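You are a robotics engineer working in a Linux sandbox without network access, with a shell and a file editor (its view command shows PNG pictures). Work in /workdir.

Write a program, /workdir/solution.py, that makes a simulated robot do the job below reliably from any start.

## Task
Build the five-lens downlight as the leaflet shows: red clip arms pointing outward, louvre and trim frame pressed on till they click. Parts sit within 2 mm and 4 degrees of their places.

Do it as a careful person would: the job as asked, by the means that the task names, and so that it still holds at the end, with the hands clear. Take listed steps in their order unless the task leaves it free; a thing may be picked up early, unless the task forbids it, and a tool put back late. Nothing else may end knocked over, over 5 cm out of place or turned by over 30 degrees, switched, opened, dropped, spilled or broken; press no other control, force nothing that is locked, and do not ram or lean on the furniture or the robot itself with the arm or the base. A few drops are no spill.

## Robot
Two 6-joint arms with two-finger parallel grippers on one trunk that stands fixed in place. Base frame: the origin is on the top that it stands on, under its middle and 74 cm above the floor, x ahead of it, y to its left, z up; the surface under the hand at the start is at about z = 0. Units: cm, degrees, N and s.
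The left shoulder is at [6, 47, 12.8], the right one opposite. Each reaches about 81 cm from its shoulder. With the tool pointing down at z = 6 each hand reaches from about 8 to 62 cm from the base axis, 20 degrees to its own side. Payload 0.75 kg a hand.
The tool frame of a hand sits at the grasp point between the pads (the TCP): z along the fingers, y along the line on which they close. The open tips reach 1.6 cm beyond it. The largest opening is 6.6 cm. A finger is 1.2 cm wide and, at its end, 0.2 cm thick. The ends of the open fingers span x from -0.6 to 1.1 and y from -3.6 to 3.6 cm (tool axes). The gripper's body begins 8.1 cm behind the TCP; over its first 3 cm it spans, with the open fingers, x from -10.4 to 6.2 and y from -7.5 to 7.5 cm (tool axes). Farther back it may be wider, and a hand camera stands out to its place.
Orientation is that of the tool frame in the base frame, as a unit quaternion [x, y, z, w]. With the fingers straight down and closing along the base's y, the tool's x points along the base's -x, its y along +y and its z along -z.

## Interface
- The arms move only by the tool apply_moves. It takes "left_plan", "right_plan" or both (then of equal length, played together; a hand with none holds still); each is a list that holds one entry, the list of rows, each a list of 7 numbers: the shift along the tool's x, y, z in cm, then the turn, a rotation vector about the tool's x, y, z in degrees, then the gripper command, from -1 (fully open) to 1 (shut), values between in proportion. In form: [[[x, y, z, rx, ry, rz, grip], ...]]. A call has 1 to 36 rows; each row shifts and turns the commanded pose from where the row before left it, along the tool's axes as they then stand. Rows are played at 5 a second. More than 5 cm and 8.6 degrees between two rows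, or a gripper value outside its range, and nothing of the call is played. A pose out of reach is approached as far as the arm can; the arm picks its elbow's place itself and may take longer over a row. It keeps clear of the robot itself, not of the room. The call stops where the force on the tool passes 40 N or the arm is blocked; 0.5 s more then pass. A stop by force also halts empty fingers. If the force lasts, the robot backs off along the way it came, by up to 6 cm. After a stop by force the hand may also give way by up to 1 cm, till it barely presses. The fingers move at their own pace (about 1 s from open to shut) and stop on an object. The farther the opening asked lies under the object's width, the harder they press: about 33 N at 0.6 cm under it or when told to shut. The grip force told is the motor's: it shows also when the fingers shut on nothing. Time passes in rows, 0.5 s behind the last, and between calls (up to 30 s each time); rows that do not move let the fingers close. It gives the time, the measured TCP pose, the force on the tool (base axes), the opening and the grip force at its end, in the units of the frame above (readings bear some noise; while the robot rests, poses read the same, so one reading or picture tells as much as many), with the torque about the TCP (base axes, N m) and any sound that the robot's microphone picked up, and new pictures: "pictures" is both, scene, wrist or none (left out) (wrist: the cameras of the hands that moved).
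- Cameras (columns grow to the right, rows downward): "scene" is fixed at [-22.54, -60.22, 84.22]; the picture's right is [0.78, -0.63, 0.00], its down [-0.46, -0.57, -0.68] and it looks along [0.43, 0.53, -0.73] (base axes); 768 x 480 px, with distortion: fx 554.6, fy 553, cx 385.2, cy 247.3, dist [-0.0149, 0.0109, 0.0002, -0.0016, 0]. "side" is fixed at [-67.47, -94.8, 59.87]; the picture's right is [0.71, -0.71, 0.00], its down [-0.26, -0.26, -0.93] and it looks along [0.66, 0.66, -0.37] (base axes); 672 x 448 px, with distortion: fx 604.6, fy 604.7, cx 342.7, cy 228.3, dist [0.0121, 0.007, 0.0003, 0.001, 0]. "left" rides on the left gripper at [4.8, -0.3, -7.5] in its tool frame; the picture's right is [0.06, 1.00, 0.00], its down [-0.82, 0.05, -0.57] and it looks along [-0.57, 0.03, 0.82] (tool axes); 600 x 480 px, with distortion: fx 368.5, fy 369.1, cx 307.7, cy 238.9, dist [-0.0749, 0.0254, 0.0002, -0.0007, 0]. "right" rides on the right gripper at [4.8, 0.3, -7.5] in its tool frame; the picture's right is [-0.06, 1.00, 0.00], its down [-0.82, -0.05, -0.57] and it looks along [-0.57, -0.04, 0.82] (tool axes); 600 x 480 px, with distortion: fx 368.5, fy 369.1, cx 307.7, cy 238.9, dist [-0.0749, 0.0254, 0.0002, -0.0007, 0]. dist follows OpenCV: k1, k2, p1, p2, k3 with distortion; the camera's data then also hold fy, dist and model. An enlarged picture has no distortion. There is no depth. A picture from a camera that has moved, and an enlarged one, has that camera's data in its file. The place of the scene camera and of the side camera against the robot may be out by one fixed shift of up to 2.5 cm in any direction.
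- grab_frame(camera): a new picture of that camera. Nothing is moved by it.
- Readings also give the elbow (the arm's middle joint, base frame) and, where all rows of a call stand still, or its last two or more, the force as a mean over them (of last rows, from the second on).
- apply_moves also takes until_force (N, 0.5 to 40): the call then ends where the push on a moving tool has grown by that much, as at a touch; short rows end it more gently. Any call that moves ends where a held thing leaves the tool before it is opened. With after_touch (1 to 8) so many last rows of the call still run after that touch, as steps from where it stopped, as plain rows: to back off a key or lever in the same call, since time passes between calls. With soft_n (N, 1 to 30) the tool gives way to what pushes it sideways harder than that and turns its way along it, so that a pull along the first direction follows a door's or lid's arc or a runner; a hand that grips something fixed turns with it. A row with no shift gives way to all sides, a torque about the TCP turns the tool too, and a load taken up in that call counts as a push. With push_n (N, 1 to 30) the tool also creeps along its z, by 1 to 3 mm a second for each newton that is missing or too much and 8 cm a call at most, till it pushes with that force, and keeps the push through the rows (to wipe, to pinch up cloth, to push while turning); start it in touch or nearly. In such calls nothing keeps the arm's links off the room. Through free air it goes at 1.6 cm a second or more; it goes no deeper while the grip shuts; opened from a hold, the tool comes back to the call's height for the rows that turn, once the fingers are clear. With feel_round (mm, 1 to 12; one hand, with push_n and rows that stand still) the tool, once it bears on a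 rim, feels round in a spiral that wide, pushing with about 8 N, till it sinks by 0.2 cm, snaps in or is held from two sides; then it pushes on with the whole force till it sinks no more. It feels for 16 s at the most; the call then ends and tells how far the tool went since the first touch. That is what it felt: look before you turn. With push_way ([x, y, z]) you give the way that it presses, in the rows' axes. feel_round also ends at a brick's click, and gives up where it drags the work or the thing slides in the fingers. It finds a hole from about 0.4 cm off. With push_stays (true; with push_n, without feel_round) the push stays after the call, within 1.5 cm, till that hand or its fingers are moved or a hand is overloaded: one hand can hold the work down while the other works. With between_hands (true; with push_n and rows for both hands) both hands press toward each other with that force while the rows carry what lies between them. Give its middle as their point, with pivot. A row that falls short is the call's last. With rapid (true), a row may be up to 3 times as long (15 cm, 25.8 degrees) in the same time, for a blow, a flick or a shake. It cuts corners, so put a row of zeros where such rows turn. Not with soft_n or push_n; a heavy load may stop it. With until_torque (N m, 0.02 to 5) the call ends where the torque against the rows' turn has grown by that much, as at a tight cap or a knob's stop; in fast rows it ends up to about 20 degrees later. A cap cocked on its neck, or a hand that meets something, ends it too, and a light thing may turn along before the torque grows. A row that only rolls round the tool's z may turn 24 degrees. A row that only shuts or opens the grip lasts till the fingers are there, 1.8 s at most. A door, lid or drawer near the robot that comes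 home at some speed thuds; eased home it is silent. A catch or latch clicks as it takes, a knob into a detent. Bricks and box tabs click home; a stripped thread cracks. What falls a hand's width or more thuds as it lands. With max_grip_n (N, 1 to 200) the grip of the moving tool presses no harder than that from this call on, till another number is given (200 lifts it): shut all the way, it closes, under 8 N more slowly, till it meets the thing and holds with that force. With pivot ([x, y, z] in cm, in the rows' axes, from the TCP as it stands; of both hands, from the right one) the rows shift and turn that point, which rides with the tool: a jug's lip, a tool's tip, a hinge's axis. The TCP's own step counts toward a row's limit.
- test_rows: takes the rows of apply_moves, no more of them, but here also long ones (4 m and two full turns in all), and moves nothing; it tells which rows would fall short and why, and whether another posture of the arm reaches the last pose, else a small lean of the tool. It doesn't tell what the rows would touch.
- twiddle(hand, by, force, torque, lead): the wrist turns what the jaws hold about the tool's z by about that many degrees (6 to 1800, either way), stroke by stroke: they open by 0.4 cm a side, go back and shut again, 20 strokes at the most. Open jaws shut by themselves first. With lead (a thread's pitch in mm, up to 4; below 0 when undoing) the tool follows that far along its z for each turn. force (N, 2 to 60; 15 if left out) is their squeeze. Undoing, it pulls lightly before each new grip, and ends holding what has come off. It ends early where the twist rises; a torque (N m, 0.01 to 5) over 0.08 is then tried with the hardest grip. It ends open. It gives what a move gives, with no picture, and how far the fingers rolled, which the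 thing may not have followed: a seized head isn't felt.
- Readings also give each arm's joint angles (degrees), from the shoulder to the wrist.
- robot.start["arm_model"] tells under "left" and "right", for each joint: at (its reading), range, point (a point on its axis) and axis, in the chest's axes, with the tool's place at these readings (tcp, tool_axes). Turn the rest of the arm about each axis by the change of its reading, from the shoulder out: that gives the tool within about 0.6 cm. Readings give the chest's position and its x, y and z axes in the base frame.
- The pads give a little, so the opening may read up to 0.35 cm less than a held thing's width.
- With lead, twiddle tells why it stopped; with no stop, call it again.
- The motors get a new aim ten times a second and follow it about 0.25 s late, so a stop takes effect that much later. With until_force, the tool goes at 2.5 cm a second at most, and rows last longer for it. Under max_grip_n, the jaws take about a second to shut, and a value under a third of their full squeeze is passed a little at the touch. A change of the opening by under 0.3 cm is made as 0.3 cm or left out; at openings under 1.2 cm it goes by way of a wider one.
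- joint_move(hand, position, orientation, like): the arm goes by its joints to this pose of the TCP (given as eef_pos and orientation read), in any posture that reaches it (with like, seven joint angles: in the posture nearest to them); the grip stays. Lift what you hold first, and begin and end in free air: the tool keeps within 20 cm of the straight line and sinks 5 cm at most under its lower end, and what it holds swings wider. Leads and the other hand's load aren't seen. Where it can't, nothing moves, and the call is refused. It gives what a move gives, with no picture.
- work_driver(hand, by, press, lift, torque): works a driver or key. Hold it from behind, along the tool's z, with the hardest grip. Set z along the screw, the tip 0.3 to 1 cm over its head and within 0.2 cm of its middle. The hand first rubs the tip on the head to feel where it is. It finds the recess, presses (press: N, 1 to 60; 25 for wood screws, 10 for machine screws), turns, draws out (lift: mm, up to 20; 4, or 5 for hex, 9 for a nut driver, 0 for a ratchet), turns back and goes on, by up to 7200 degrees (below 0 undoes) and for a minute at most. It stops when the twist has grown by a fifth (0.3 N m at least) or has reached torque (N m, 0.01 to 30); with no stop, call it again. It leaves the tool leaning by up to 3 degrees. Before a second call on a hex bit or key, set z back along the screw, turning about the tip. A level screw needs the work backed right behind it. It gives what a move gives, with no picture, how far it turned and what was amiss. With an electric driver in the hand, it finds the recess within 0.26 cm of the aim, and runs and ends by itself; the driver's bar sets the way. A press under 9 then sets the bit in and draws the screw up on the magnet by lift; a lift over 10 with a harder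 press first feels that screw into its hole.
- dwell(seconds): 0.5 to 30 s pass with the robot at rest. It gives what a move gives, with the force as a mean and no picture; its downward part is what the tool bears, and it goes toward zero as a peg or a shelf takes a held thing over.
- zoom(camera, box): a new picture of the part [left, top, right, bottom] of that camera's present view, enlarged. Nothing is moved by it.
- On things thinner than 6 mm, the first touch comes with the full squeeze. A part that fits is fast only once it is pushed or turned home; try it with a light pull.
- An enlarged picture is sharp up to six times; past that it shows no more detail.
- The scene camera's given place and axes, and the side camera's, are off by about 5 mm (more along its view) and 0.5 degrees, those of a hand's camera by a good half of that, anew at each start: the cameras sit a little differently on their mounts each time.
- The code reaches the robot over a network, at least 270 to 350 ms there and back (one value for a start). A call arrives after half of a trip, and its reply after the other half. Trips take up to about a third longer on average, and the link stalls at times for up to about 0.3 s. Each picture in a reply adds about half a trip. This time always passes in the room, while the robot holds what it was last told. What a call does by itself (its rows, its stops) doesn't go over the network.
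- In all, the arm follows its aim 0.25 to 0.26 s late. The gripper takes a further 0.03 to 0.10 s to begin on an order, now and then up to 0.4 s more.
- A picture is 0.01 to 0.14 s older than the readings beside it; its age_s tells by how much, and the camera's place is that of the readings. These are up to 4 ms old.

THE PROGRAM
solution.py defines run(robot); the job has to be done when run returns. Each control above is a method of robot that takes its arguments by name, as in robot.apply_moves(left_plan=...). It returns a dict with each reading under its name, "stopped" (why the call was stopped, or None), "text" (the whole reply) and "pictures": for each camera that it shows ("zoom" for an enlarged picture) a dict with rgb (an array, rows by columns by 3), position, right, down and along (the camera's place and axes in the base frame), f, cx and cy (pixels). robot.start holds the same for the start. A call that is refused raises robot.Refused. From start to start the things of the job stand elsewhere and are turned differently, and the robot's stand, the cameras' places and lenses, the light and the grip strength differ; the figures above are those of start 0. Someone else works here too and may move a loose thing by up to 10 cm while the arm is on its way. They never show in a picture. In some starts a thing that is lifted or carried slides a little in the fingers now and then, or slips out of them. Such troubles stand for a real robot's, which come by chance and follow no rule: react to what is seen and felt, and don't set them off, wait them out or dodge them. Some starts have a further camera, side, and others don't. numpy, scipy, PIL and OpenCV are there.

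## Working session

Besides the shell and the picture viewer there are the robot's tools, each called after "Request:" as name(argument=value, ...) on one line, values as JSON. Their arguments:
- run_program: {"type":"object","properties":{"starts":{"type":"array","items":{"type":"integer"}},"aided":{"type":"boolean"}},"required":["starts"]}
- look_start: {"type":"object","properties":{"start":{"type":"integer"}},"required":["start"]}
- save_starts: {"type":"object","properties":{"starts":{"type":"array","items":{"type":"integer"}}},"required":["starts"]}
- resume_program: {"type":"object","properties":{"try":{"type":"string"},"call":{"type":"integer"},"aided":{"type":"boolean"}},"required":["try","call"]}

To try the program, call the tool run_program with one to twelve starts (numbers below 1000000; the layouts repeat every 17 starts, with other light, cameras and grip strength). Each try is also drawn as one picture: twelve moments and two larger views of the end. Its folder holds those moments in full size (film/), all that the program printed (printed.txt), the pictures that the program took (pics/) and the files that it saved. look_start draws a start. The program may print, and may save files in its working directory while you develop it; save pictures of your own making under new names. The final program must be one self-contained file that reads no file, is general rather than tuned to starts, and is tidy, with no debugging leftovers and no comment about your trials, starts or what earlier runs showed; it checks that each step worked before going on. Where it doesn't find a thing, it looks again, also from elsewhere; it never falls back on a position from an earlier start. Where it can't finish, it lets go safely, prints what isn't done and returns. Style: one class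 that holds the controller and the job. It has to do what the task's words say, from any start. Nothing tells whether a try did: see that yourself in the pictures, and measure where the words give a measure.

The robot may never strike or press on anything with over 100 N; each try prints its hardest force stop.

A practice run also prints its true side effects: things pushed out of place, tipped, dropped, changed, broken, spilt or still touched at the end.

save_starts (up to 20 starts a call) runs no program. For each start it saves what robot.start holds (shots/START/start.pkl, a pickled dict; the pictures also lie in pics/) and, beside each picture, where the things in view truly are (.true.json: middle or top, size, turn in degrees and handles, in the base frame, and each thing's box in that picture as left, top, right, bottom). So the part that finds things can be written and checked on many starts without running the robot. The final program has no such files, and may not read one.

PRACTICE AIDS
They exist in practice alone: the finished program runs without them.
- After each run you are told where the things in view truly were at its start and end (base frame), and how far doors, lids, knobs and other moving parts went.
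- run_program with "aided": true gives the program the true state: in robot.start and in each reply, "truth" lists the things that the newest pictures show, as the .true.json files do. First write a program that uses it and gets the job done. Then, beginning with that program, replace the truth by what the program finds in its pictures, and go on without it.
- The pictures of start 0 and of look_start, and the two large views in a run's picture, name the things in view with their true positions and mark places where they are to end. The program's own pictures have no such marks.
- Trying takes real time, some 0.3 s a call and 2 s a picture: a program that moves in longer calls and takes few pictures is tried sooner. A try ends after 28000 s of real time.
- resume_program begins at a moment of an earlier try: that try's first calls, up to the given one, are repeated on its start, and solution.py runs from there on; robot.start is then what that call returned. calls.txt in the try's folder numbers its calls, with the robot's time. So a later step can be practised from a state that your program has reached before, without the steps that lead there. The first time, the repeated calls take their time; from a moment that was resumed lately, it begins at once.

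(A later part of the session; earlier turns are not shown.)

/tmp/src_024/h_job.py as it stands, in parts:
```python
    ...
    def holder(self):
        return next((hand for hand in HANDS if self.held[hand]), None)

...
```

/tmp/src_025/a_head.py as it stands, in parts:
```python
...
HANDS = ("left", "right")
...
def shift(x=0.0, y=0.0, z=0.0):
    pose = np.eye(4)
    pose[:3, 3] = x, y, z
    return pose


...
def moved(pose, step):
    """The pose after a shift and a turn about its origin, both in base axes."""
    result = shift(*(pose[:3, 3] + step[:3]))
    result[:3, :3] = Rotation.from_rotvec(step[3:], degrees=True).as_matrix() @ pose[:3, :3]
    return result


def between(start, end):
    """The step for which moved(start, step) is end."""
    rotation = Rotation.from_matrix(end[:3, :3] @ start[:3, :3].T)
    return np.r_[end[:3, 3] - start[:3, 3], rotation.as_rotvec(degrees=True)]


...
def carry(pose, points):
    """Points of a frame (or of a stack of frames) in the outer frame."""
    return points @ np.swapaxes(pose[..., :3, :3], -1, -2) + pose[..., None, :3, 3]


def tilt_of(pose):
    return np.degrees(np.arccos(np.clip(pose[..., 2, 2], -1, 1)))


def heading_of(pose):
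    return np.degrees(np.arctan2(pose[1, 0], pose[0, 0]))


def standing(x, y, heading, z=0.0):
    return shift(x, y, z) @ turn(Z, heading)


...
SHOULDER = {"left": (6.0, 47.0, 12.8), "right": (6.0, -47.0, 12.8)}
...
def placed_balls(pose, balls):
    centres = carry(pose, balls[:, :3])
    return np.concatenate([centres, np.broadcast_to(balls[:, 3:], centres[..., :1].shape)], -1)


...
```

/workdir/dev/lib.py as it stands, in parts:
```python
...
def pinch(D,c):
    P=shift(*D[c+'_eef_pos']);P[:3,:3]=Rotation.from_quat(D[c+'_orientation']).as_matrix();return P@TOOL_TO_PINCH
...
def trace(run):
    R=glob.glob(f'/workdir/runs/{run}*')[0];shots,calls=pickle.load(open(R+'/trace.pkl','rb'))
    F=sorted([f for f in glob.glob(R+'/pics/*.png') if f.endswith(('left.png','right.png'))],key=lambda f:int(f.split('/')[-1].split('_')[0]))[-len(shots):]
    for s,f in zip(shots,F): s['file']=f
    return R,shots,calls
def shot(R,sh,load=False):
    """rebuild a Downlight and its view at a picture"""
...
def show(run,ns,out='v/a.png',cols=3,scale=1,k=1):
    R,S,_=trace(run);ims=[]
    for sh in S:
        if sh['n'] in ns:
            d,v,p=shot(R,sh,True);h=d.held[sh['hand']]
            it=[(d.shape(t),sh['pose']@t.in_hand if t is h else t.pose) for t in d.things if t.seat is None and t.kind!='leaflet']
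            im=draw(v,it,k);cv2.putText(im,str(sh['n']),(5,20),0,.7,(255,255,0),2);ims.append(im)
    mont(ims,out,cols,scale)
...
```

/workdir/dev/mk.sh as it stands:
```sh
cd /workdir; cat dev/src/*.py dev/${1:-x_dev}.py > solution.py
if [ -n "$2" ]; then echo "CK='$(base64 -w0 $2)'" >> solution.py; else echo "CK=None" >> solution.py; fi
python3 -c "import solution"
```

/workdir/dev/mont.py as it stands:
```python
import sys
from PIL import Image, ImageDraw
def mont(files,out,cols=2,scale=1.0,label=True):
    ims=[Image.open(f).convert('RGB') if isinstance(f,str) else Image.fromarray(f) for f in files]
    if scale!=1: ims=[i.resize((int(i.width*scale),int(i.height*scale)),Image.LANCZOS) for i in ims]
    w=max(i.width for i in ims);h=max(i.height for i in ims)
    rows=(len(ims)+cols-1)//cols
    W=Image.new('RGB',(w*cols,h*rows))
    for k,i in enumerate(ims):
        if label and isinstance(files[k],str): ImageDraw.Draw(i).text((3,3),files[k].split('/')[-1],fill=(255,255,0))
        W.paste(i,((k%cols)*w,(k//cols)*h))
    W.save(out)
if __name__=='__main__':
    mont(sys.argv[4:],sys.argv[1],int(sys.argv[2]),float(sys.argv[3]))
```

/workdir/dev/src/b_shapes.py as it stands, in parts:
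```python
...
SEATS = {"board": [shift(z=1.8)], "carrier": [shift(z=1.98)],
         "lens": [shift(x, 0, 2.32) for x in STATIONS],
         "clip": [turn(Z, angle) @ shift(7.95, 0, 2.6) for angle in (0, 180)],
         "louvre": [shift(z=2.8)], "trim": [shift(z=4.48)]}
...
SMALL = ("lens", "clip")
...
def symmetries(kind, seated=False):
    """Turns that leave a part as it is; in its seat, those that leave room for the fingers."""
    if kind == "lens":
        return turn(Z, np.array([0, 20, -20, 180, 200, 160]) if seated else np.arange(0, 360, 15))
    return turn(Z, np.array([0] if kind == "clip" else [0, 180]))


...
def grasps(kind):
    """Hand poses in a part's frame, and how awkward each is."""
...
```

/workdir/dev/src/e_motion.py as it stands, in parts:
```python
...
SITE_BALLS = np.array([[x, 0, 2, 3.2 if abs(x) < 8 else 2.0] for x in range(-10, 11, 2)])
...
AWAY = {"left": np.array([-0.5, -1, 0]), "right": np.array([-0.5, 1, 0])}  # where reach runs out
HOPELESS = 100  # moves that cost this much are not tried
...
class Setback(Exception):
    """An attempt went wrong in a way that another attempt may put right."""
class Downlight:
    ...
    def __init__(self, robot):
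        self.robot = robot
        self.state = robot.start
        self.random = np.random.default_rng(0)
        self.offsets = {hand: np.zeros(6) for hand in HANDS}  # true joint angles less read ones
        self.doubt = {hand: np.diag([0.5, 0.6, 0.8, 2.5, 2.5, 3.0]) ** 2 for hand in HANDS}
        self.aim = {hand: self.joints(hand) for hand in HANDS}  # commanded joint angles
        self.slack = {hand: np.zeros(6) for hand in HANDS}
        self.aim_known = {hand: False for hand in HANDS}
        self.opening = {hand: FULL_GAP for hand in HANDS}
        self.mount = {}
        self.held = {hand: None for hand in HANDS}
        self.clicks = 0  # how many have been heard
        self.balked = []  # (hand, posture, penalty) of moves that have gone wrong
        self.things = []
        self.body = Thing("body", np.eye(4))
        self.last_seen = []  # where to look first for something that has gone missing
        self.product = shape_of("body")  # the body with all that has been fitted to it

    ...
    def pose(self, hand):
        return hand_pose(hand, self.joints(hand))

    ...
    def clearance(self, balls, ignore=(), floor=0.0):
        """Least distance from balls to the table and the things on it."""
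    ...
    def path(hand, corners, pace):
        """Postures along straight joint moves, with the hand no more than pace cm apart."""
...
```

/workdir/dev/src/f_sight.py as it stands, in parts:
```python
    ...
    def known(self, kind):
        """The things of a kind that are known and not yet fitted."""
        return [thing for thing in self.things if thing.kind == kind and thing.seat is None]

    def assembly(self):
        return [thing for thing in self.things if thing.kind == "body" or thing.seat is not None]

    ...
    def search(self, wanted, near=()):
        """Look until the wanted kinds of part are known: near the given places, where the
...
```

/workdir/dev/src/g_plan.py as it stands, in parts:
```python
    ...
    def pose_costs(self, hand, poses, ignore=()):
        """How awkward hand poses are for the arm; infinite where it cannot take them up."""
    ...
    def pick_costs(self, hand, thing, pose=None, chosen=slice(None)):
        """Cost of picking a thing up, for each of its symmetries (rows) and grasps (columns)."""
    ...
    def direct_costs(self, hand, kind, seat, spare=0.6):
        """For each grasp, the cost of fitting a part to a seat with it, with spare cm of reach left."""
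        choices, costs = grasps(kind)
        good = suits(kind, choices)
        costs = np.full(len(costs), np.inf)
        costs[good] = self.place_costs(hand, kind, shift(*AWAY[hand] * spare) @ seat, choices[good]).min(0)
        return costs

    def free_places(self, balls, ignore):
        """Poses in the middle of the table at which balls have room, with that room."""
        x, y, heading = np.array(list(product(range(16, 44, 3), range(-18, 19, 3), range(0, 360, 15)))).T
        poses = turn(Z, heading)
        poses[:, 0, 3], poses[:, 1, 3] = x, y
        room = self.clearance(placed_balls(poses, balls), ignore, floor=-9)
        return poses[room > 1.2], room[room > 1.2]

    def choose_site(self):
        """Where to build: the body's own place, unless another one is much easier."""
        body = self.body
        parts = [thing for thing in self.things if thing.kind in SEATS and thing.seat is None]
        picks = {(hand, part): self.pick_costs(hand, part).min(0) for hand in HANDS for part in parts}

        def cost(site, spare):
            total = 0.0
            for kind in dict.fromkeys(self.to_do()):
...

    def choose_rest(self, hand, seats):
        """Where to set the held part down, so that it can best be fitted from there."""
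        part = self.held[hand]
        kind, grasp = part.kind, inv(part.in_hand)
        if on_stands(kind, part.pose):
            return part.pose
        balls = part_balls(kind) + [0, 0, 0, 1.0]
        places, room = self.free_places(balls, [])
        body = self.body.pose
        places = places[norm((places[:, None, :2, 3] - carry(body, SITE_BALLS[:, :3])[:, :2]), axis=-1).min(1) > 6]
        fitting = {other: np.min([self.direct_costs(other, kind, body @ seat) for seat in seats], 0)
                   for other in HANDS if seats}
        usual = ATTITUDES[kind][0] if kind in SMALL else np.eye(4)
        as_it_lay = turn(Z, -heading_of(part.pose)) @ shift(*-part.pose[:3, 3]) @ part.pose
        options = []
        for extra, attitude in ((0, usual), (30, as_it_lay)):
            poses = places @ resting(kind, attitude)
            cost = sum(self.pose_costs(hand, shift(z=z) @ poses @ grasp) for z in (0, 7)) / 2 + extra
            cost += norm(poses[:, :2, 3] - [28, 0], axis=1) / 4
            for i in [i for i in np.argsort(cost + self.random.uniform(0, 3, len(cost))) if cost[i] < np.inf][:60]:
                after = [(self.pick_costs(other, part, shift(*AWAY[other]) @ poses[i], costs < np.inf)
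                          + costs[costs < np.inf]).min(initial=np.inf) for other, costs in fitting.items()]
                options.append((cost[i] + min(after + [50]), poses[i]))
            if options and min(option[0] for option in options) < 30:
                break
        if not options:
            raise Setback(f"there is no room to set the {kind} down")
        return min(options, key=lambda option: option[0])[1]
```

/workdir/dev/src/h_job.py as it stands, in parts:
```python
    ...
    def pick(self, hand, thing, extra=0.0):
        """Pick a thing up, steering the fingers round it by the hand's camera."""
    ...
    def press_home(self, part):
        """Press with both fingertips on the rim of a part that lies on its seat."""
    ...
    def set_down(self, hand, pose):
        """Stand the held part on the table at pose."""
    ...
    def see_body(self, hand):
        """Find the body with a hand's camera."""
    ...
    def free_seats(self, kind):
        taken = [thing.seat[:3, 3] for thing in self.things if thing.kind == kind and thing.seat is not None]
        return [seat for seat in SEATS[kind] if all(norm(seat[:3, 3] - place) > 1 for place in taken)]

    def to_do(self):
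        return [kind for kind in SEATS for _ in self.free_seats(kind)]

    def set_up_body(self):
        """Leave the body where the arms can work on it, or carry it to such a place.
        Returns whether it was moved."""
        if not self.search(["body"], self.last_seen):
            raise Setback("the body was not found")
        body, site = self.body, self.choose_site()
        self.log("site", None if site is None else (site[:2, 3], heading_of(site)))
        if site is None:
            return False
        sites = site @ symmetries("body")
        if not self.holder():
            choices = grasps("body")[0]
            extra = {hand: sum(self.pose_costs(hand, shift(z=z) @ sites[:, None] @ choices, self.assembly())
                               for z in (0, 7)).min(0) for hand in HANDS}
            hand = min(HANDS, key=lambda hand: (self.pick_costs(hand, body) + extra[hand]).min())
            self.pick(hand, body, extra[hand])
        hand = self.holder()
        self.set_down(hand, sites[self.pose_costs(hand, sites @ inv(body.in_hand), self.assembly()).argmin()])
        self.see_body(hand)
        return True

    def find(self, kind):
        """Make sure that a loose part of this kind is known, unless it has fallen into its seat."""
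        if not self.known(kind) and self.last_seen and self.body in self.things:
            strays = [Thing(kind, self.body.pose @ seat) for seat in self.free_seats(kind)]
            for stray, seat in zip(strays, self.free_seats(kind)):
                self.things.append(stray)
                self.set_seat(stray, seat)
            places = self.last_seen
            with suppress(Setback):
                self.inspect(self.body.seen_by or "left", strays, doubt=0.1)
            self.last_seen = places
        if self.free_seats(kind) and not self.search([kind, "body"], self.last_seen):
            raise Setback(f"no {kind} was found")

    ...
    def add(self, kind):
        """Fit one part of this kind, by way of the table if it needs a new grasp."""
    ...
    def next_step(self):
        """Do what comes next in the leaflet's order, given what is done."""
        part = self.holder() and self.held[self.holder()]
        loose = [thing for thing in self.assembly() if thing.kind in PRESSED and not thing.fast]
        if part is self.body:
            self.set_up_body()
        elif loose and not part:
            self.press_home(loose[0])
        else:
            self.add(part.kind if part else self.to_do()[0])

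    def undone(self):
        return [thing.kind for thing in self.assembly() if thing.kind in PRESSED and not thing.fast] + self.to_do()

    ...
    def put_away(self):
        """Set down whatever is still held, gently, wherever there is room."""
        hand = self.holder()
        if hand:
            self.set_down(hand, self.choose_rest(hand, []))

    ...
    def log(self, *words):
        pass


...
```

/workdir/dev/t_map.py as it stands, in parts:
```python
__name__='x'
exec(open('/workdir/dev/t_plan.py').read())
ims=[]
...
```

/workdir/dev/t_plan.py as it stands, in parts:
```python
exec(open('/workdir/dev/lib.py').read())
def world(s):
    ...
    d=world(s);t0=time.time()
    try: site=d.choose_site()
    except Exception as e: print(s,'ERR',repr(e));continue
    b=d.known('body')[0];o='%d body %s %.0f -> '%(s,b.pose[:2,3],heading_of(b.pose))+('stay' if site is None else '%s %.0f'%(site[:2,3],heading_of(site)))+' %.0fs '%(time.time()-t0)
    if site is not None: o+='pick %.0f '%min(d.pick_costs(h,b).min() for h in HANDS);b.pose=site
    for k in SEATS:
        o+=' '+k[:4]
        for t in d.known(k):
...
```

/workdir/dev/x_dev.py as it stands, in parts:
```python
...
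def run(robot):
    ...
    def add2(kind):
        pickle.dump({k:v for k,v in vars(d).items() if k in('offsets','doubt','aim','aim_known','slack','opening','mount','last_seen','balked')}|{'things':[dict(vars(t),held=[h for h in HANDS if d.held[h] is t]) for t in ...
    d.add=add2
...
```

View /workdir/v/a.png

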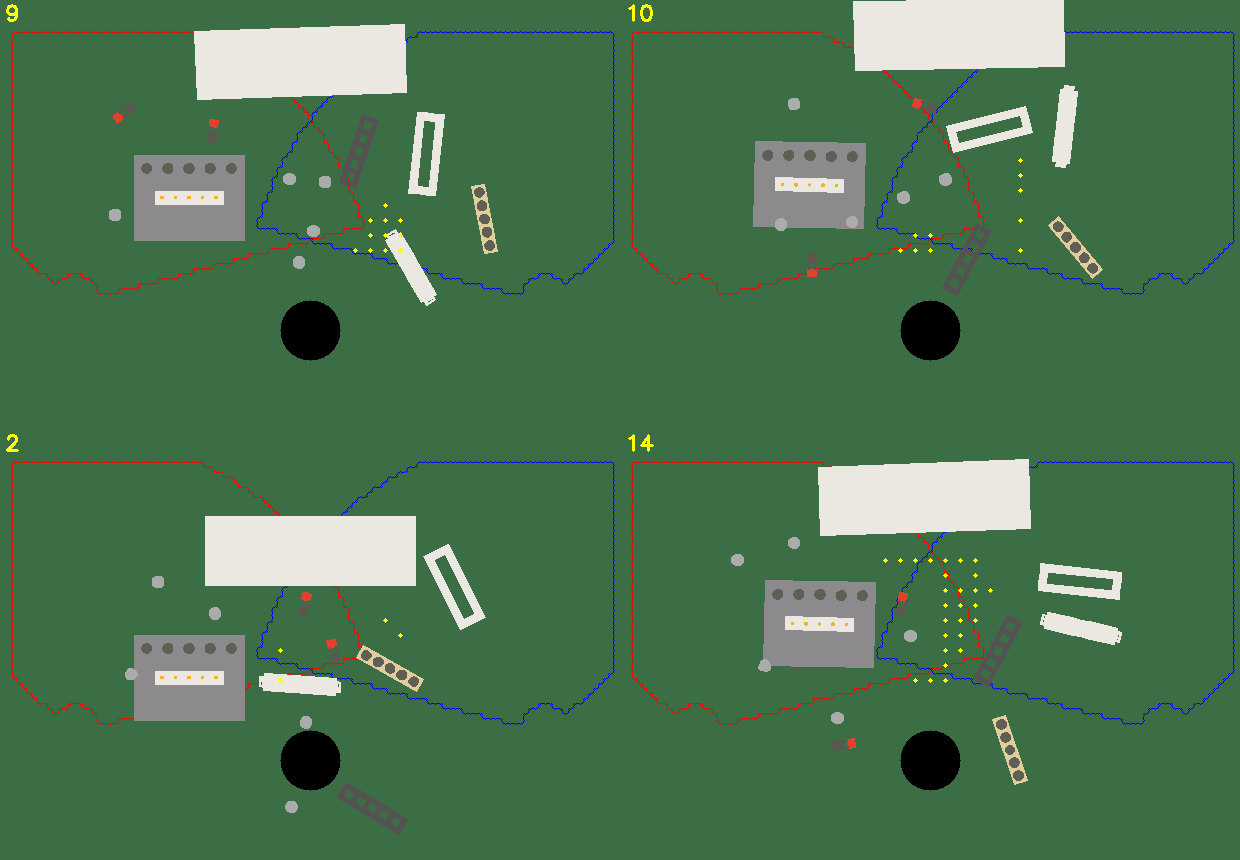

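```bash
cd /workdir && cat > /tmp/e.py <<'E'
import sys;sys.path.insert(0,'/workdir/dev');from sub import sub
s=open('/workdir/dev/src/g_plan.py').read()
a=s.index('    def choose_site(');b=s.index('    def choose_rest(')
s=s[:a]+'''    def moving_costs(self, hand, site):
        """For each grasp of the body, the cost of setting it down at a site with it."""
        poses = (site @ symmetries("body"))[:, None] @ grasps("body")[0]
        return sum(self.pose_costs(hand, shift(*AWAY[hand][:2], z) @ poses, self.things) for z in (0, 7)).min(0)

    def building_cost(self, site, picks, spare):
        """Cost of fitting the remaining parts at a site, given the costs of picking them up."""
        total = 0.0
        for kind in dict.fromkeys(self.to_do()):
            seats = self.free_seats(kind)
            for seat in seats[::max(len(seats) - 1, 1)]:
                fitting = {hand: 2 * self.direct_costs(hand, kind, site @ seat, spare) for hand in HANDS}
                easiest = min(costs.min() for costs in fitting.values())
                if easiest > HOPELESS and kind == self.to_do()[0]:
                    return np.inf
                for part in self.known(kind):
                    direct = min((picks[hand, part] + fitting[hand]).min() for hand in HANDS)
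                    regrasp = easiest + min(picks[hand, part].min() for hand in HANDS)
                    if kind == "board":  # it is hard to pick up from the bare table
                        total += min(direct, regrasp + 200, 300)
                    else:
                        total += min(direct, regrasp + 20, 80) / (1 + (kind in SMALL))
                total += min(easiest / 2, 30)
        return total

    def choose_site(self):
        """Where to build, or None for where the body is, and the loose parts that are in the way."""
        body = self.body
        parts = [thing for thing in self.things if thing.kind in SEATS and thing.seat is None]
        picks = {(hand, part): self.pick_costs(hand, part).min(0) for hand in HANDS for part in parts + [body]}
        movable = [part for part in parts if part.kind != "board" and not self.holder()
                   and min(picks[hand, part].min() for hand in HANDS) < 20]
        sites, room = self.free_places(SITE_BALLS, self.assembly() + movable)
        balls, in_way = placed_balls(sites, SITE_BALLS), np.zeros((len(sites), len(movable)), bool)
        for blocks, part in zip(in_way.T, movable):
            apart = self.clearance(balls, [thing for thing in self.things if thing is not part], floor=-9)
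            blocks[:] = apart < 1.2
            room = np.where(blocks, room, np.minimum(room, apart))
        bother = 20 + 35 * in_way.sum(1) - 3 * np.minimum(room, 4)
        order = np.argsort(norm(sites[:, :2, 3] - [28, 1], axis=1) + bother / 8 + 99 * (sites[:, 1, 0] < 0))
        options = []
        for i in order[:60]:
            moving = min((picks[hand, body] * (not self.holder()) + self.moving_costs(hand, sites[i])).min()
                         for hand in ([self.holder()] if self.holder() else HANDS))
            options.append((self.building_cost(sites[i], picks, 2.0) + bother[i] + moving, sites[i],
                            [part for part, blocks in zip(movable, in_way[i]) if blocks]))
        here = standing(*body.pose[:2, 3], heading_of(body.pose))
        if not self.holder() and self.clearance(placed_balls(here, SITE_BALLS), self.assembly(), floor=-9) > 0:
            options.append((self.building_cost(here, picks, 1.5) - 12, None, []))
        best, site, blockers = min(options, key=lambda option: option[0], default=(np.inf, None, []))
        if best == np.inf:
            raise Setback("there is no room to build")
        return site, blockers

'''+s[b:]
s=s.replace("picks[hand, body] * (not self.holder()) + self.moving","(0 if self.holder() else picks[hand, body]) + self.moving")
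open('/workdir/dev/src/g_plan.py','w').write(s)
sub('g_plan.py','range(-18, 19, 3)','range(-27, 28, 3)',
'''        """Where to set the held part down, so that it can best be fitted from there."""''','''        """Where to set the held part down, so that it can best be fitted to one of the seats from
        there, or without seats, so that it is out of the way."""''',
'''        places = places[norm((places[:, None, :2, 3] - carry(body, SITE_BALLS[:, :3])[:, :2]), axis=-1).min(1) > 6]
''','''        taken = carry(np.array([body, self.site]), SITE_BALLS[:, :3]).reshape(-1, 3)
        places = places[norm(carry(places, balls[:, :3])[:, :, None] - taken, axis=-1).min((1, 2)) > 6]
        wanted = [28, 0 if seats else 22 * np.sign(SHOULDER[hand][Y])]
''','poses[:, :2, 3] - [28, 0]','poses[:, :2, 3] - wanted')
sub('e_motion.py','''        self.last_seen = []''','''        self.site = np.eye(4)  # where the body is to stand
        self.last_seen = []''')
s=open('/workdir/dev/src/h_job.py').read()
a=s.index('    def set_up_body(');b=s.index('    def find(')
s=s[:a]+'''    def set_up_body(self):
        """Leave the body where the arms can work on it, or clear such a place and carry it there.
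        Returns whether it was moved."""
        body = self.body
        for _ in range(6):
            if body not in self.held.values():
                self.put_away()
            if not self.search(["body"], self.last_seen):
                raise Setback("the body was not found")
            site, blockers = self.choose_site()
            self.log("site", None if site is None else (site[:2, 3], heading_of(site)), [b.kind for b in blockers])
            self.site = body.pose if site is None else site
            if site is None:
                return False
            if not blockers:
                break
            self.pick(min(HANDS, key=lambda hand: self.pick_costs(hand, blockers[0]).min()), blockers[0])
        else:
            raise Setback("the place for the body could not be cleared")
        if not self.holder():
            extra = {hand: self.moving_costs(hand, site) for hand in HANDS}
            hand = min(HANDS, key=lambda hand: (self.pick_costs(hand, body) + extra[hand]).min())
            self.pick(hand, body, extra[hand])
        hand, sites = self.holder(), site @ symmetries("body")
        self.set_down(hand, sites[self.pose_costs(hand, sites @ inv(body.in_hand), self.assembly()).argmin()])
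        self.see_body(hand)
        return True

'''+s[b:]
open('/workdir/dev/src/h_job.py','w').write(s)
sub('h_job.py','''        elif loose and not part:
            self.press_home(loose[0])
        else:
            self.add(part.kind if part else self.to_do()[0])''','''        elif part and part.kind != self.undone()[0]:
            self.put_away()
        elif loose:
            self.press_home(loose[0])
        else:
            self.add(self.to_do()[0])''')
sub('g_plan.py','''        return sum(self.pose_costs(hand, shift(*AWAY[hand][:2], z) @ poses, self.things) for z in (0, 7)).min(0)''',
'''        return sum(self.pose_costs(hand, shift(*AWAY[hand][:2], z) @ poses, self.assembly()) for z in (0, 7)).min(0)''')
s=open('/workdir/dev/t_plan.py').read()
s=s.replace("try: site=d.choose_site()","try: site,bl=d.choose_site()").replace("    if site is not None: o+=","    o+=str([b.kind for b in bl])\n    if site is not None: o+=").replace("    for k in SEATS:\n","    for b_ in bl: d.things.remove(b_)\n    for k in SEATS:\n")
open('/workdir/dev/t_plan.py','w').write(s)
E
python3 /tmp/e.py && sed -i "s/'last_seen','balked')/'last_seen','balked','site')/" dev/x_dev.py && (python3 dev/t_plan.py "range(0,9)" > /tmp/o1 &  python3 dev/t_plan.py "range(9,17)" >/tmp/o2; wait; cat /tmp/o1 /tmp/o2)
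```

```text
0 body [19.3 -1.9] -176 -> [31.  3.] 45 8s []pick 1  boar l2 carr r50 lens l0 l5 l2 l5 r0 clip l43 l1 louv r46 trim r5
1 body [38.1 -5.3] 128 -> [37. -3.] 105 7s []pick 0  boar l5 carr r3 lens l0 l1 l0 l0 r0 clip l43 l1 louv r1 trim r6
2 body [15.1  2. ] -94 -> [31. -3.] 90 5s ['clip']pick 7  boar l6 carr r1 lens l86 l0 l0 l11 linf clip r3 louv linf trim r43
3 body [18.1  2.6] -91 -> [31.  9.] 0 7s []pick 3  boar l2 carr l4 lens l3 l46 l3 l0 l3 clip l2 l2 louv r40 trim r40
4 body [17.  -4.3] -173 -> [28.  3.] 30 6s ['lens']pick 2  boar l2 carr r1 lens l3 l0 l0 l8 clip l2 l2 louv r74 trim r6
5 body [36.3  4.6] 92 -> [31.  0.] 60 7s []pick 0  boar l2 carr l1 lens l16 l0 l2 l48 l7 clip l2 l4 louv r0 trim r0
6 body [34.6 -6.4] 89 -> [31. -3.] 75 7s []pick 0  boar l5 carr r3 lens l0 l1 l3 l0 r5 clip l52 l2 louv r0 trim r0
7 body [30.4  0.9] -119 -> [28.  0.] 30 9s []pick 0  boar l2 carr l53 lens l0 l1 l3 l0 l0 clip l44 l2 louv r0 trim r1
8 body [22.7  7.8] -170 -> [31. -3.] 135 7s []pick 0  boar l2 carr r0 lens l0 l5 l8 l0 l0 clip l2 l43 louv r0 trim r1
9 body [ 12.5 -20.2] 30 -> [31.  6.] 180 7s ['lens']pick 2  boar l2 carr r40 lens l3 l0 l5 l2 clip l2 l4 louv r40 trim r40
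10 body [ 40.7 -27. ] -6 -> [31.  0.] 60 7s ['lens']pick 0  boar l2 carr r0 lens l3 l0 l0 l0 clip l2 l46 louv r6 trim r0
11 body [35.2  7.4] 168 -> stay 7s [] boar l2 carr r42 lens l0 l0 l3 l3 l3 clip r42 l6 louv r40 trim r40
12 body [ 21.7 -14.8] -29 -> [28.  3.] 30 5s ['clip', 'clip']pick 0  boar l2 carr r2 lens l3 l0 l0 r0 l1 clip louv r3 trim r43
13 body [ 27.2 -10. ] 91 -> [28. -6.] 90 7s []pick 0  boar l5 carr r0 lens l0 l0 l0 l31 l9 clip l2 l2 louv r0 trim r0
14 body [ 26.3 -30.2] 77 -> [28. -3.] 165 7s []pick 0  boar l3 carr r50 lens l0 l0 l5 l11 r0 clip l5 l102 louv r0 trim r0
15 body [25.  -3.9] 156 -> [28.  0.] 60 7s []pick 0  boar l2 carr r4 lens l2 l4 l0 l0 r0 clip l45 l47 louv r46 trim r1
16 body [21.8 -4.6] -82 -> [25. -6.] 90 9s ['lens']pick 0  boar l5 carr r44 lens l0 l0 l3 l0 clip r2 l4 louv r0 trim r1
```

```bash
cd /workdir && sh dev/mk.sh && (nohup sh -c 'for i in $(seq 1 60); do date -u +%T; ps -eo pcpu,etimes,args --sort=-pcpu | head -4 | cut -c1-100; sleep 60; done' > /tmp/load.txt 2>&1 &)
```

```text
(no output)
```

Request:
run_program(starts=[18,30,26,27,29,31], aided=true)

```text
start 18: the program ran to its end; ended at 1100 s after 498 calls; force stops 0; side effects: none; picture: runs/026_start18/film.png
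truly, at the start (base frame, cm): narrow downlight body middle [38.1, -5.3, 1.4], turned 128.0 degrees; wide led board middle [32.4, 21.2, 1.7], turned -88.0 degrees; lens carrier middle [18.8, -1.6, 0.7], turned -71.0 degrees; cone lens middle [21.3, 19.3, 0.8], turned -7.0 degrees; cone lens middle [27.2, 38.5, 0.8], turned -123.0 degrees; cone lens middle [45.6, 34.4, 0.8], turned 12.0 degrees; cone lens middle [24.8, 25.8, 1.4], turned -139.0 degrees; cone lens middle [28.2, 0.1, 0.8], turned 175.0 degrees; spring clip middle [16.8, 19.9, 0.3], turned 99.0 degrees; spring clip middle [41.8, 12.8, 1.1], turned -175.0 degrees; glare louvre middle [34.1, -24.4, 1.3], turned 179.0 degrees; trim frame middle [35.0, -43.1, 0.6], turned 70.0 degrees; kitting board middle [32.4, 21.2, 1.0], turned -88.0 degrees; leaflet middle [60.5, -5.2, 13.3], turned -90.0 degrees
truly, at the end (base frame, cm): narrow downlight body middle [30.2, -4.7, 1.4], turned -77.0 degrees; wide led board middle [30.1, -4.8, 2.0], turned 103.0 degrees; lens carrier middle [30.1, -4.6, 2.7], turned -77.0 degrees; cone lens middle [28.9, 0.6, 3.1], turned -87.0 degrees; cone lens middle [30.0, -4.5, 3.7], turned -114.0 degrees; cone lens middle [29.6, -2.0, 3.1], turned 56.0 degrees; cone lens middle [18.3, 27.9, 0.8], turned -155.0 degrees; cone lens middle [26.6, -7.7, 0.8], turned -178.0 degrees; spring clip middle [16.8, 19.9, 0.3], turned 99.0 degrees; spring clip middle [41.8, 12.8, 1.1], turned -175.0 degrees; glare louvre middle [34.1, -24.4, 1.3], turned 179.0 degrees; trim frame middle [35.0, -43.1, 0.6], turned 70.0 degrees; kitting board middle [32.4, 21.2, 1.0], turned -88.0 degrees
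Setback: the lens is not where it was.
Setback: the lens is not where it was.
Setback: the lens does not sit right.
Setback: the lens did not go in.
Setback: the lens is not seen in the fingers.
Setback: the body is not where it was.
Setback: the lens did not go in.
Setback: the lens is not seen in the fingers.
Setback: the lens did not go in.
Not done: lens, lens, lens, clip, clip, louvre, trim

start 30: the program ran to its end; ended at 1730 s after 787 calls; force stops 0; side effects: none; picture: runs/026_start30/film.png
truly, at the start (base frame, cm): narrow downlight body middle [27.2, -10.0, 1.4], turned 91.0 degrees; wide led board middle [29.2, 21.3, 1.7], turned -82.0 degrees; lens carrier middle [36.5, -27.8, 0.7], turned 8.0 degrees; cone lens middle [46.8, 23.5, 0.8], turned 58.0 degrees; cone lens middle [37.5, 5.2, 0.8], turned -29.0 degrees; cone lens middle [23.2, 16.0, 1.4], turned 170.0 degrees; cone lens middle [31.2, 33.5, 0.9], turned -165.0 degrees; cone lens middle [9.1, 2.5, 0.8], turned 5.0 degrees; spring clip middle [29.7, 41.1, 0.3], turned -50.0 degrees; spring clip middle [45.7, 8.3, 0.3], turned 115.0 degrees; glare louvre middle [39.7, -9.0, 1.3], turned 135.0 degrees; trim frame middle [31.5, -37.5, 0.6], turned -168.0 degrees; leaflet middle [60.5, -1.5, 13.3], turned -87.0 degrees; kitting board middle [29.2, 21.3, 1.0], turned -82.0 degrees
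truly, at the end (base frame, cm): narrow downlight body middle [28.6, -4.2, 1.4], turned 76.0 degrees; wide led board middle [28.5, -4.1, 2.0], turned 76.0 degrees; lens carrier middle [28.6, -4.2, 2.7], turned -104.0 degrees; cone lens middle [29.9, 1.0, 3.1], turned -91.0 degrees; cone lens middle [29.2, -1.6, 3.1], turned 49.0 degrees; cone lens middle [28.6, -4.3, 3.1], turned 3.0 degrees; cone lens middle [27.3, -9.5, 3.1], turned 37.0 degrees; cone lens middle [28.0, -6.8, 3.1], turned 71.0 degrees; spring clip middle [26.3, -13.4, 2.0], turned -104.0 degrees; spring clip middle [30.9, 4.9, 2.0], turned 76.0 degrees; glare louvre middle [28.6, -4.2, 4.1], turned 76.0 degrees; trim frame middle [28.6, -4.2, 5.1], turned 76.0 degrees; kitting board middle [29.2, 21.3, 1.0], turned -82.0 degrees
Setback: the carrier is not where it was.
The downlight is built.

start 26: the program ran to its end; ended at 2163 s after 964 calls; force stops 0; side effects: none; picture: runs/026_start26/film.png
truly, at the start (base frame, cm): narrow downlight body middle [12.5, -20.2, 1.4], turned 30.0 degrees; wide led board middle [26.5, 24.2, 1.7], turned -90.0 degrees; lens carrier middle [22.2, -34.9, 0.7], turned -169.0 degrees; cone lens middle [23.0, 39.0, 0.8], turned -12.0 degrees; cone lens middle [29.6, -3.0, 0.8], turned -169.0 degrees; cone lens middle [30.2, 4.1, 0.8], turned -143.0 degrees; cone lens middle [13.5, 2.2, 0.8], turned 41.0 degrees; cone lens middle [19.8, -0.7, 0.8], turned -142.0 degrees; spring clip middle [43.5, 37.2, 0.3], turned 128.0 degrees; spring clip middle [39.7, 19.4, 0.3], turned -5.0 degrees; glare louvre middle [35.7, -9.8, 1.3], turned 161.0 degrees; trim frame middle [35.2, -23.3, 0.6], turned -6.0 degrees; kitting board middle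 [26.5, 24.2, 1.0], turned -90.0 degrees; leaflet middle [56.4, 1.6, 13.3], turned -88.0 degrees
truly, at the end (base frame, cm): narrow downlight body middle [30.3, 6.6, 1.4], turned -176.0 degrees; wide led board middle [30.3, 6.6, 2.0], turned -176.0 degrees; lens carrier middle [30.3, 6.6, 2.7], turned -177.0 degrees; cone lens middle [35.6, 6.9, 3.1], turned 156.0 degrees; cone lens middle [27.6, 6.4, 3.1], turned 156.0 degrees; cone lens middle [24.9, 6.2, 3.1], turned -132.0 degrees; cone lens middle [32.9, 6.8, 3.1], turned 30.0 degrees; cone lens middle [30.2, 6.6, 3.1], turned 157.0 degrees; spring clip middle [39.7, 7.2, 2.0], turned 4.0 degrees; spring clip middle [20.8, 6.0, 2.0], turned -176.0 degrees; glare louvre middle [30.3, 6.6, 4.1], turned 3.0 degrees; trim frame middle [30.3, 6.6, 5.1], turned -176.0 degrees; kitting board middle [26.5, 24.2, 1.0], turned -90.0 degrees
Setback: the carrier is not where it was.
Setback: the carrier is not where it was.
The downlight is built.

start 27: the program ran to its end; ended at 1807 s after 822 calls; force stops 0; side effects: none; picture: runs/026_start27/film.png
truly, at the start (base frame, cm): narrow downlight body middle [40.7, -27.0, 1.4], turned -6.0 degrees; wide led board middle [29.0, 24.1, 1.7], turned -91.0 degrees; lens carrier middle [16.5, -29.1, 0.7], turned -140.0 degrees; cone lens middle [21.1, 29.8, 1.4], turned -129.0 degrees; cone lens middle [45.2, 27.2, 0.8], turned 40.0 degrees; cone lens middle [30.1, -3.1, 0.8], turned 103.0 degrees; cone lens middle [26.5, 5.3, 0.8], turned -41.0 degrees; cone lens middle [21.6, 15.6, 1.4], turned 37.0 degrees; spring clip middle [44.8, 1.0, 0.3], turned 74.0 degrees; spring clip middle [13.0, 23.6, 0.3], turned 179.0 degrees; glare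 louvre middle [14.1, -7.4, 1.3], turned 152.0 degrees; trim frame middle [40.1, -11.9, 0.6], turned 104.0 degrees; kitting board middle [29.0, 24.1, 1.0], turned -91.0 degrees; leaflet middle [62.0, -6.0, 13.3], turned -89.0 degrees
truly, at the end (base frame, cm): narrow downlight body middle [30.8, -0.2, 1.4], turned -147.0 degrees; wide led board middle [30.8, -0.1, 2.0], turned -148.0 degrees; lens carrier middle [30.8, -0.2, 2.7], turned 32.0 degrees; cone lens middle [28.6, -1.7, 3.1], turned 114.0 degrees; cone lens middle [30.9, -0.2, 3.1], turned -13.0 degrees; cone lens middle [26.2, -3.1, 3.1], turned -48.0 degrees; cone lens middle [33.1, 1.2, 3.1], turned -66.0 degrees; cone lens middle [35.4, 2.7, 3.1], turned -46.0 degrees; spring clip middle [38.8, 4.9, 2.0], turned 33.0 degrees; spring clip middle [22.9, -5.2, 2.0], turned -147.0 degrees; glare louvre middle [30.8, -0.2, 4.1], turned 32.0 degrees; trim frame middle [30.8, -0.2, 5.1], turned -148.0 degrees; kitting board middle [29.0, 24.1, 1.0], turned -91.0 degrees
The downlight is built.

start 29: the program ran to its end; ended at 2193 s after 969 calls; force stops 0; side effects: none; picture: runs/026_start29/film.png
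truly, at the start (base frame, cm): narrow downlight body middle [21.7, -14.8, 1.4], turned -29.0 degrees; wide led board middle [31.5, 24.2, 1.7], turned -90.0 degrees; lens carrier middle [42.6, -5.3, 0.7], turned 58.0 degrees; cone lens middle [14.1, 15.1, 0.8], turned -155.0 degrees; cone lens middle [23.4, 22.9, 1.4], turned 38.0 degrees; cone lens middle [32.3, 44.0, 0.8], turned 155.0 degrees; cone lens middle [31.4, -5.8, 0.8], turned 133.0 degrees; cone lens middle [16.5, 22.6, 0.8], turned -105.0 degrees; spring clip middle [25.6, -3.1, 0.3], turned 73.0 degrees; spring clip middle [30.4, 4.7, 0.3], turned -101.0 degrees; glare louvre middle [36.1, -22.4, 1.3], turned 91.0 degrees; trim frame middle [54.6, -31.5, 0.6], turned 161.0 degrees; kitting board middle [31.5, 24.2, 1.0], turned -90.0 degrees; leaflet middle [60.1, -3.2, 13.3], turned -92.0 degrees
truly, at the end (base frame, cm): narrow downlight body middle [25.9, -6.7, 1.4], turned 89.0 degrees; wide led board middle [26.0, -6.8, 2.0], turned -91.0 degrees; lens carrier middle [25.9, -6.8, 2.7], turned 89.0 degrees; cone lens middle [26.0, -4.0, 3.1], turned -46.0 degrees; cone lens middle [25.9, -9.4, 3.1], turned -158.0 degrees; cone lens middle [26.0, -1.3, 3.1], turned -63.0 degrees; cone lens middle [25.8, -12.1, 3.1], turned 62.0 degrees; cone lens middle [26.0, -6.7, 3.1], turned 27.0 degrees; spring clip middle [26.1, 2.7, 2.0], turned 89.0 degrees; spring clip middle [25.8, -16.2, 2.0], turned -91.0 degrees; glare louvre middle [25.9, -6.7, 4.1], turned -91.0 degrees; trim frame middle [25.9, -6.7, 5.1], turned 89.0 degrees; kitting board middle [31.5, 24.2, 1.0], turned -90.0 degrees
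The downlight is built.

start 31: the program ran to its end; ended at 188 s after 36 calls; force stops 0; side effects: none; picture: runs/026_start31/film.png
truly, at the start (base frame, cm): narrow downlight body middle [26.3, -30.2, 1.4], turned 77.0 degrees; wide led board middle [27.2, 22.1, 1.7], turned -91.0 degrees; lens carrier middle [2.0, -16.0, 0.7], turned 18.0 degrees; cone lens middle [43.4, 27.2, 0.8], turned -162.0 degrees; cone lens middle [40.0, 38.5, 0.8], turned -162.0 degrees; cone lens middle [8.4, 18.5, 0.8], turned -161.0 degrees; cone lens middle [18.4, 33.9, 0.9], turned -63.0 degrees; cone lens middle [24.8, 3.9, 0.8], turned 73.0 degrees; spring clip middle [31.0, 5.6, 0.3], turned -8.0 degrees; spring clip middle [3.1, 17.3, 0.3], turned -83.0 degrees; glare louvre middle [21.8, -13.6, 1.3], turned -28.0 degrees; trim frame middle [35.7, -30.0, 0.6], turned -96.0 degrees; kitting board middle [27.2, 22.1, 1.0], turned -91.0 degrees; leaflet middle [55.3, 0.9, 13.3], turned -88.0 degrees
truly, at the end (base frame, cm): narrow downlight body middle [26.3, -30.2, 1.4], turned 77.0 degrees; wide led board middle [27.2, 22.1, 1.7], turned -91.0 degrees; lens carrier middle [2.0, -16.0, 0.7], turned 18.0 degrees; cone lens middle [43.4, 27.2, 0.8], turned -162.0 degrees; cone lens middle [40.0, 38.5, 0.8], turned -162.0 degrees; cone lens middle [8.4, 18.5, 0.8], turned -161.0 degrees; cone lens middle [18.4, 33.9, 0.9], turned -63.0 degrees; cone lens middle [24.8, 3.9, 0.8], turned 73.0 degrees; spring clip middle [31.0, 5.6, 0.3], turned -8.0 degrees; spring clip middle [3.1, 17.3, 0.3], turned -83.0 degrees; glare louvre middle [21.8, -13.6, 1.3], turned -28.0 degrees; trim frame middle [35.7, -30.0, 0.6], turned -96.0 degrees; kitting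 board middle [27.2, 22.1, 1.0], turned -91.0 degrees
Setback: there is no room to build.
Setback: there is no room to build.
Setback: there is no room to build.
Setback: there is no room to build.
Setback: there is no room to build.
Setback: there is no room to build.
Setback: there is no room to build.
Not done: board, carrier, lens, lens, lens, lens, lens, clip, clip, louvre, trim
```

```bash
cd /workdir && python3 - <<'E'
exec(open('dev/lib.py').read())
show('026_start18',[324,335,343,349,352,398],'v/a.png',3)
R,S,C=trace('026_start18')
for n,k,o,aim in C:
    if 333<=n<=347:
        P=pinch(o,'left');print(n,k,P[:3,3],between(pinch(C[334][2],'left'),P),o['left_finger_gap'],o['left_wrist_force'],[ (t['centre'],t['tilt']) for t in o.get('truth') or [] if t['name']=='cone lens' and t['centre'][2]>2.5])
R,S,C=trace('026_start31');d,v,p=shot(R,S[-1])
for t in d.things: print(t.kind,t.pose[:3,3],heading_of(t.pose),tilt_of(t.pose))
E
```

```text
333 apply_moves [31.45 -6.02  4.05] [-0.02  0.1   0.06  0.24  0.1  -0.  ] 2.21 [0.0, -1.1, 2.0] [([29.7, -1.5, 3.1], 0), ([30.8, -6.5, 5.0], 3), ([30.2, -4.1, 3.1], 0)]
334 apply_moves [31.48 -6.11  4.  ] [0.   0.   0.01 0.   0.   0.  ] 2.21 [-2.3, 4.5, 0.4] [([29.7, -1.5, 3.1], 0), ([30.8, -6.6, 5.0], 3), ([30.2, -4.1, 3.1], 0)]
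335 apply_moves [31.48 -6.11  3.99] [0. 0. 0. 0. 0. 0.] 2.21 [-1.8, 5.8, 0.3] [([29.7, -1.5, 3.1], 0), ([30.8, -6.6, 5.0], 3), ([30.2, -4.1, 3.1], 0)]
336 apply_moves [31.43 -6.06  3.56] [-0.05  0.05 -0.43  0.16  0.   -0.16] 2.21 [2.2, -4.6, 3.3] [([29.7, -1.5, 3.1], 0), ([30.8, -6.5, 4.5], 3), ([30.2, -4.1, 3.1], 0)]
337 apply_moves [31.33 -5.77  3.14] [-0.14  0.34 -0.85  0.8   0.2  -0.32] 2.21 [2.7, -4.6, 3.7] [([29.7, -1.5, 3.1], 0), ([30.7, -6.2, 4.1], 4), ([30.2, -4.1, 3.1], 0)]
338 apply_moves [31.36 -5.82  3.04] [-0.11  0.29 -0.95  0.4   0.1  -0.16] 2.21 [2.5, -0.6, 6.0] [([29.7, -1.5, 3.1], 0), ([30.7, -6.3, 4.0], 6), ([30.2, -4.1, 3.1], 0)]
339 apply_moves [31.35 -5.84  3.  ] [-0.13  0.27 -0.99  0.47  0.19 -0.  ] 2.21 [6.0, -10.2, 11.2] [([29.7, -1.5, 3.1], 0), ([30.7, -6.3, 4.0], 8), ([30.2, -4.1, 3.1], 0)]
340 apply_moves [31.36 -5.99  2.91] [-0.11  0.13 -1.08 -0.01  0.    0.09] 2.21 [5.2, -8.9, 12.6] [([29.7, -1.5, 3.1], 0), ([30.7, -6.4, 3.9], 13), ([30.2, -4.1, 3.1], 0)]
341 apply_moves [31.34 -5.99  2.91] [-0.13  0.13 -1.08 -0.09  0.08  0.08] 2.21 [3.5, -5.8, 11.1] [([29.7, -1.5, 3.1], 0), ([30.6, -6.4, 3.9], 13), ([30.2, -4.1, 3.1], 0)]
342 apply_moves [31.32 -6.    2.91] [-0.16  0.11 -1.08  0.    0.    0.  ] 2.21 [3.6, -5.6, 10.9] [([29.6, -1.5, 3.1], 0), ([30.6, -6.4, 3.9], 13), ([30.2, -4.1, 3.1], 0)]
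343 apply_moves [31.31 -6.01  2.93] [-0.17  0.1  -1.06  0.    0.    0.  ] 2.21 [3.1, -5.1, 10.9] [([29.6, -1.5, 3.1], 0), ([30.6, -6.4, 3.9], 13), ([30.2, -4.1, 3.1], 0)]
344 apply_moves [30.92 -5.99  2.63] [-0.56  0.13 -1.36  0.65  0.03 -0.24] 3.3 [2.1, -3.7, 10.2] [([29.7, -1.5, 3.1], 2), ([30.6, -6.6, 3.7], 38), ([30.2, -4.1, 3.1], 2)]
345 apply_moves [30.7  -5.82  4.53] [-0.77  0.3   0.54  1.65  0.84 -0.11] 3.33 [-5.3, 10.7, -2.3] [([29.6, -1.5, 3.1], 0), ([30.6, -6.6, 3.7], 38), ([30.2, -4.1, 3.1], 0)]
346 apply_moves [30.75 -5.93  8.39] [-0.72  0.19  4.4   1.95  1.04  0.3 ] 3.33 [-7.3, 16.0, -3.0] [([29.6, -1.5, 3.1], 0), ([30.6, -6.6, 3.7], 38), ([30.2, -4.1, 3.1], 0)]Traceback (most recent call last):
  File "<stdin>", line 6, in <module>
  File "<string>", line 27, in pinch
KeyError: 'left_eef_pos'
```

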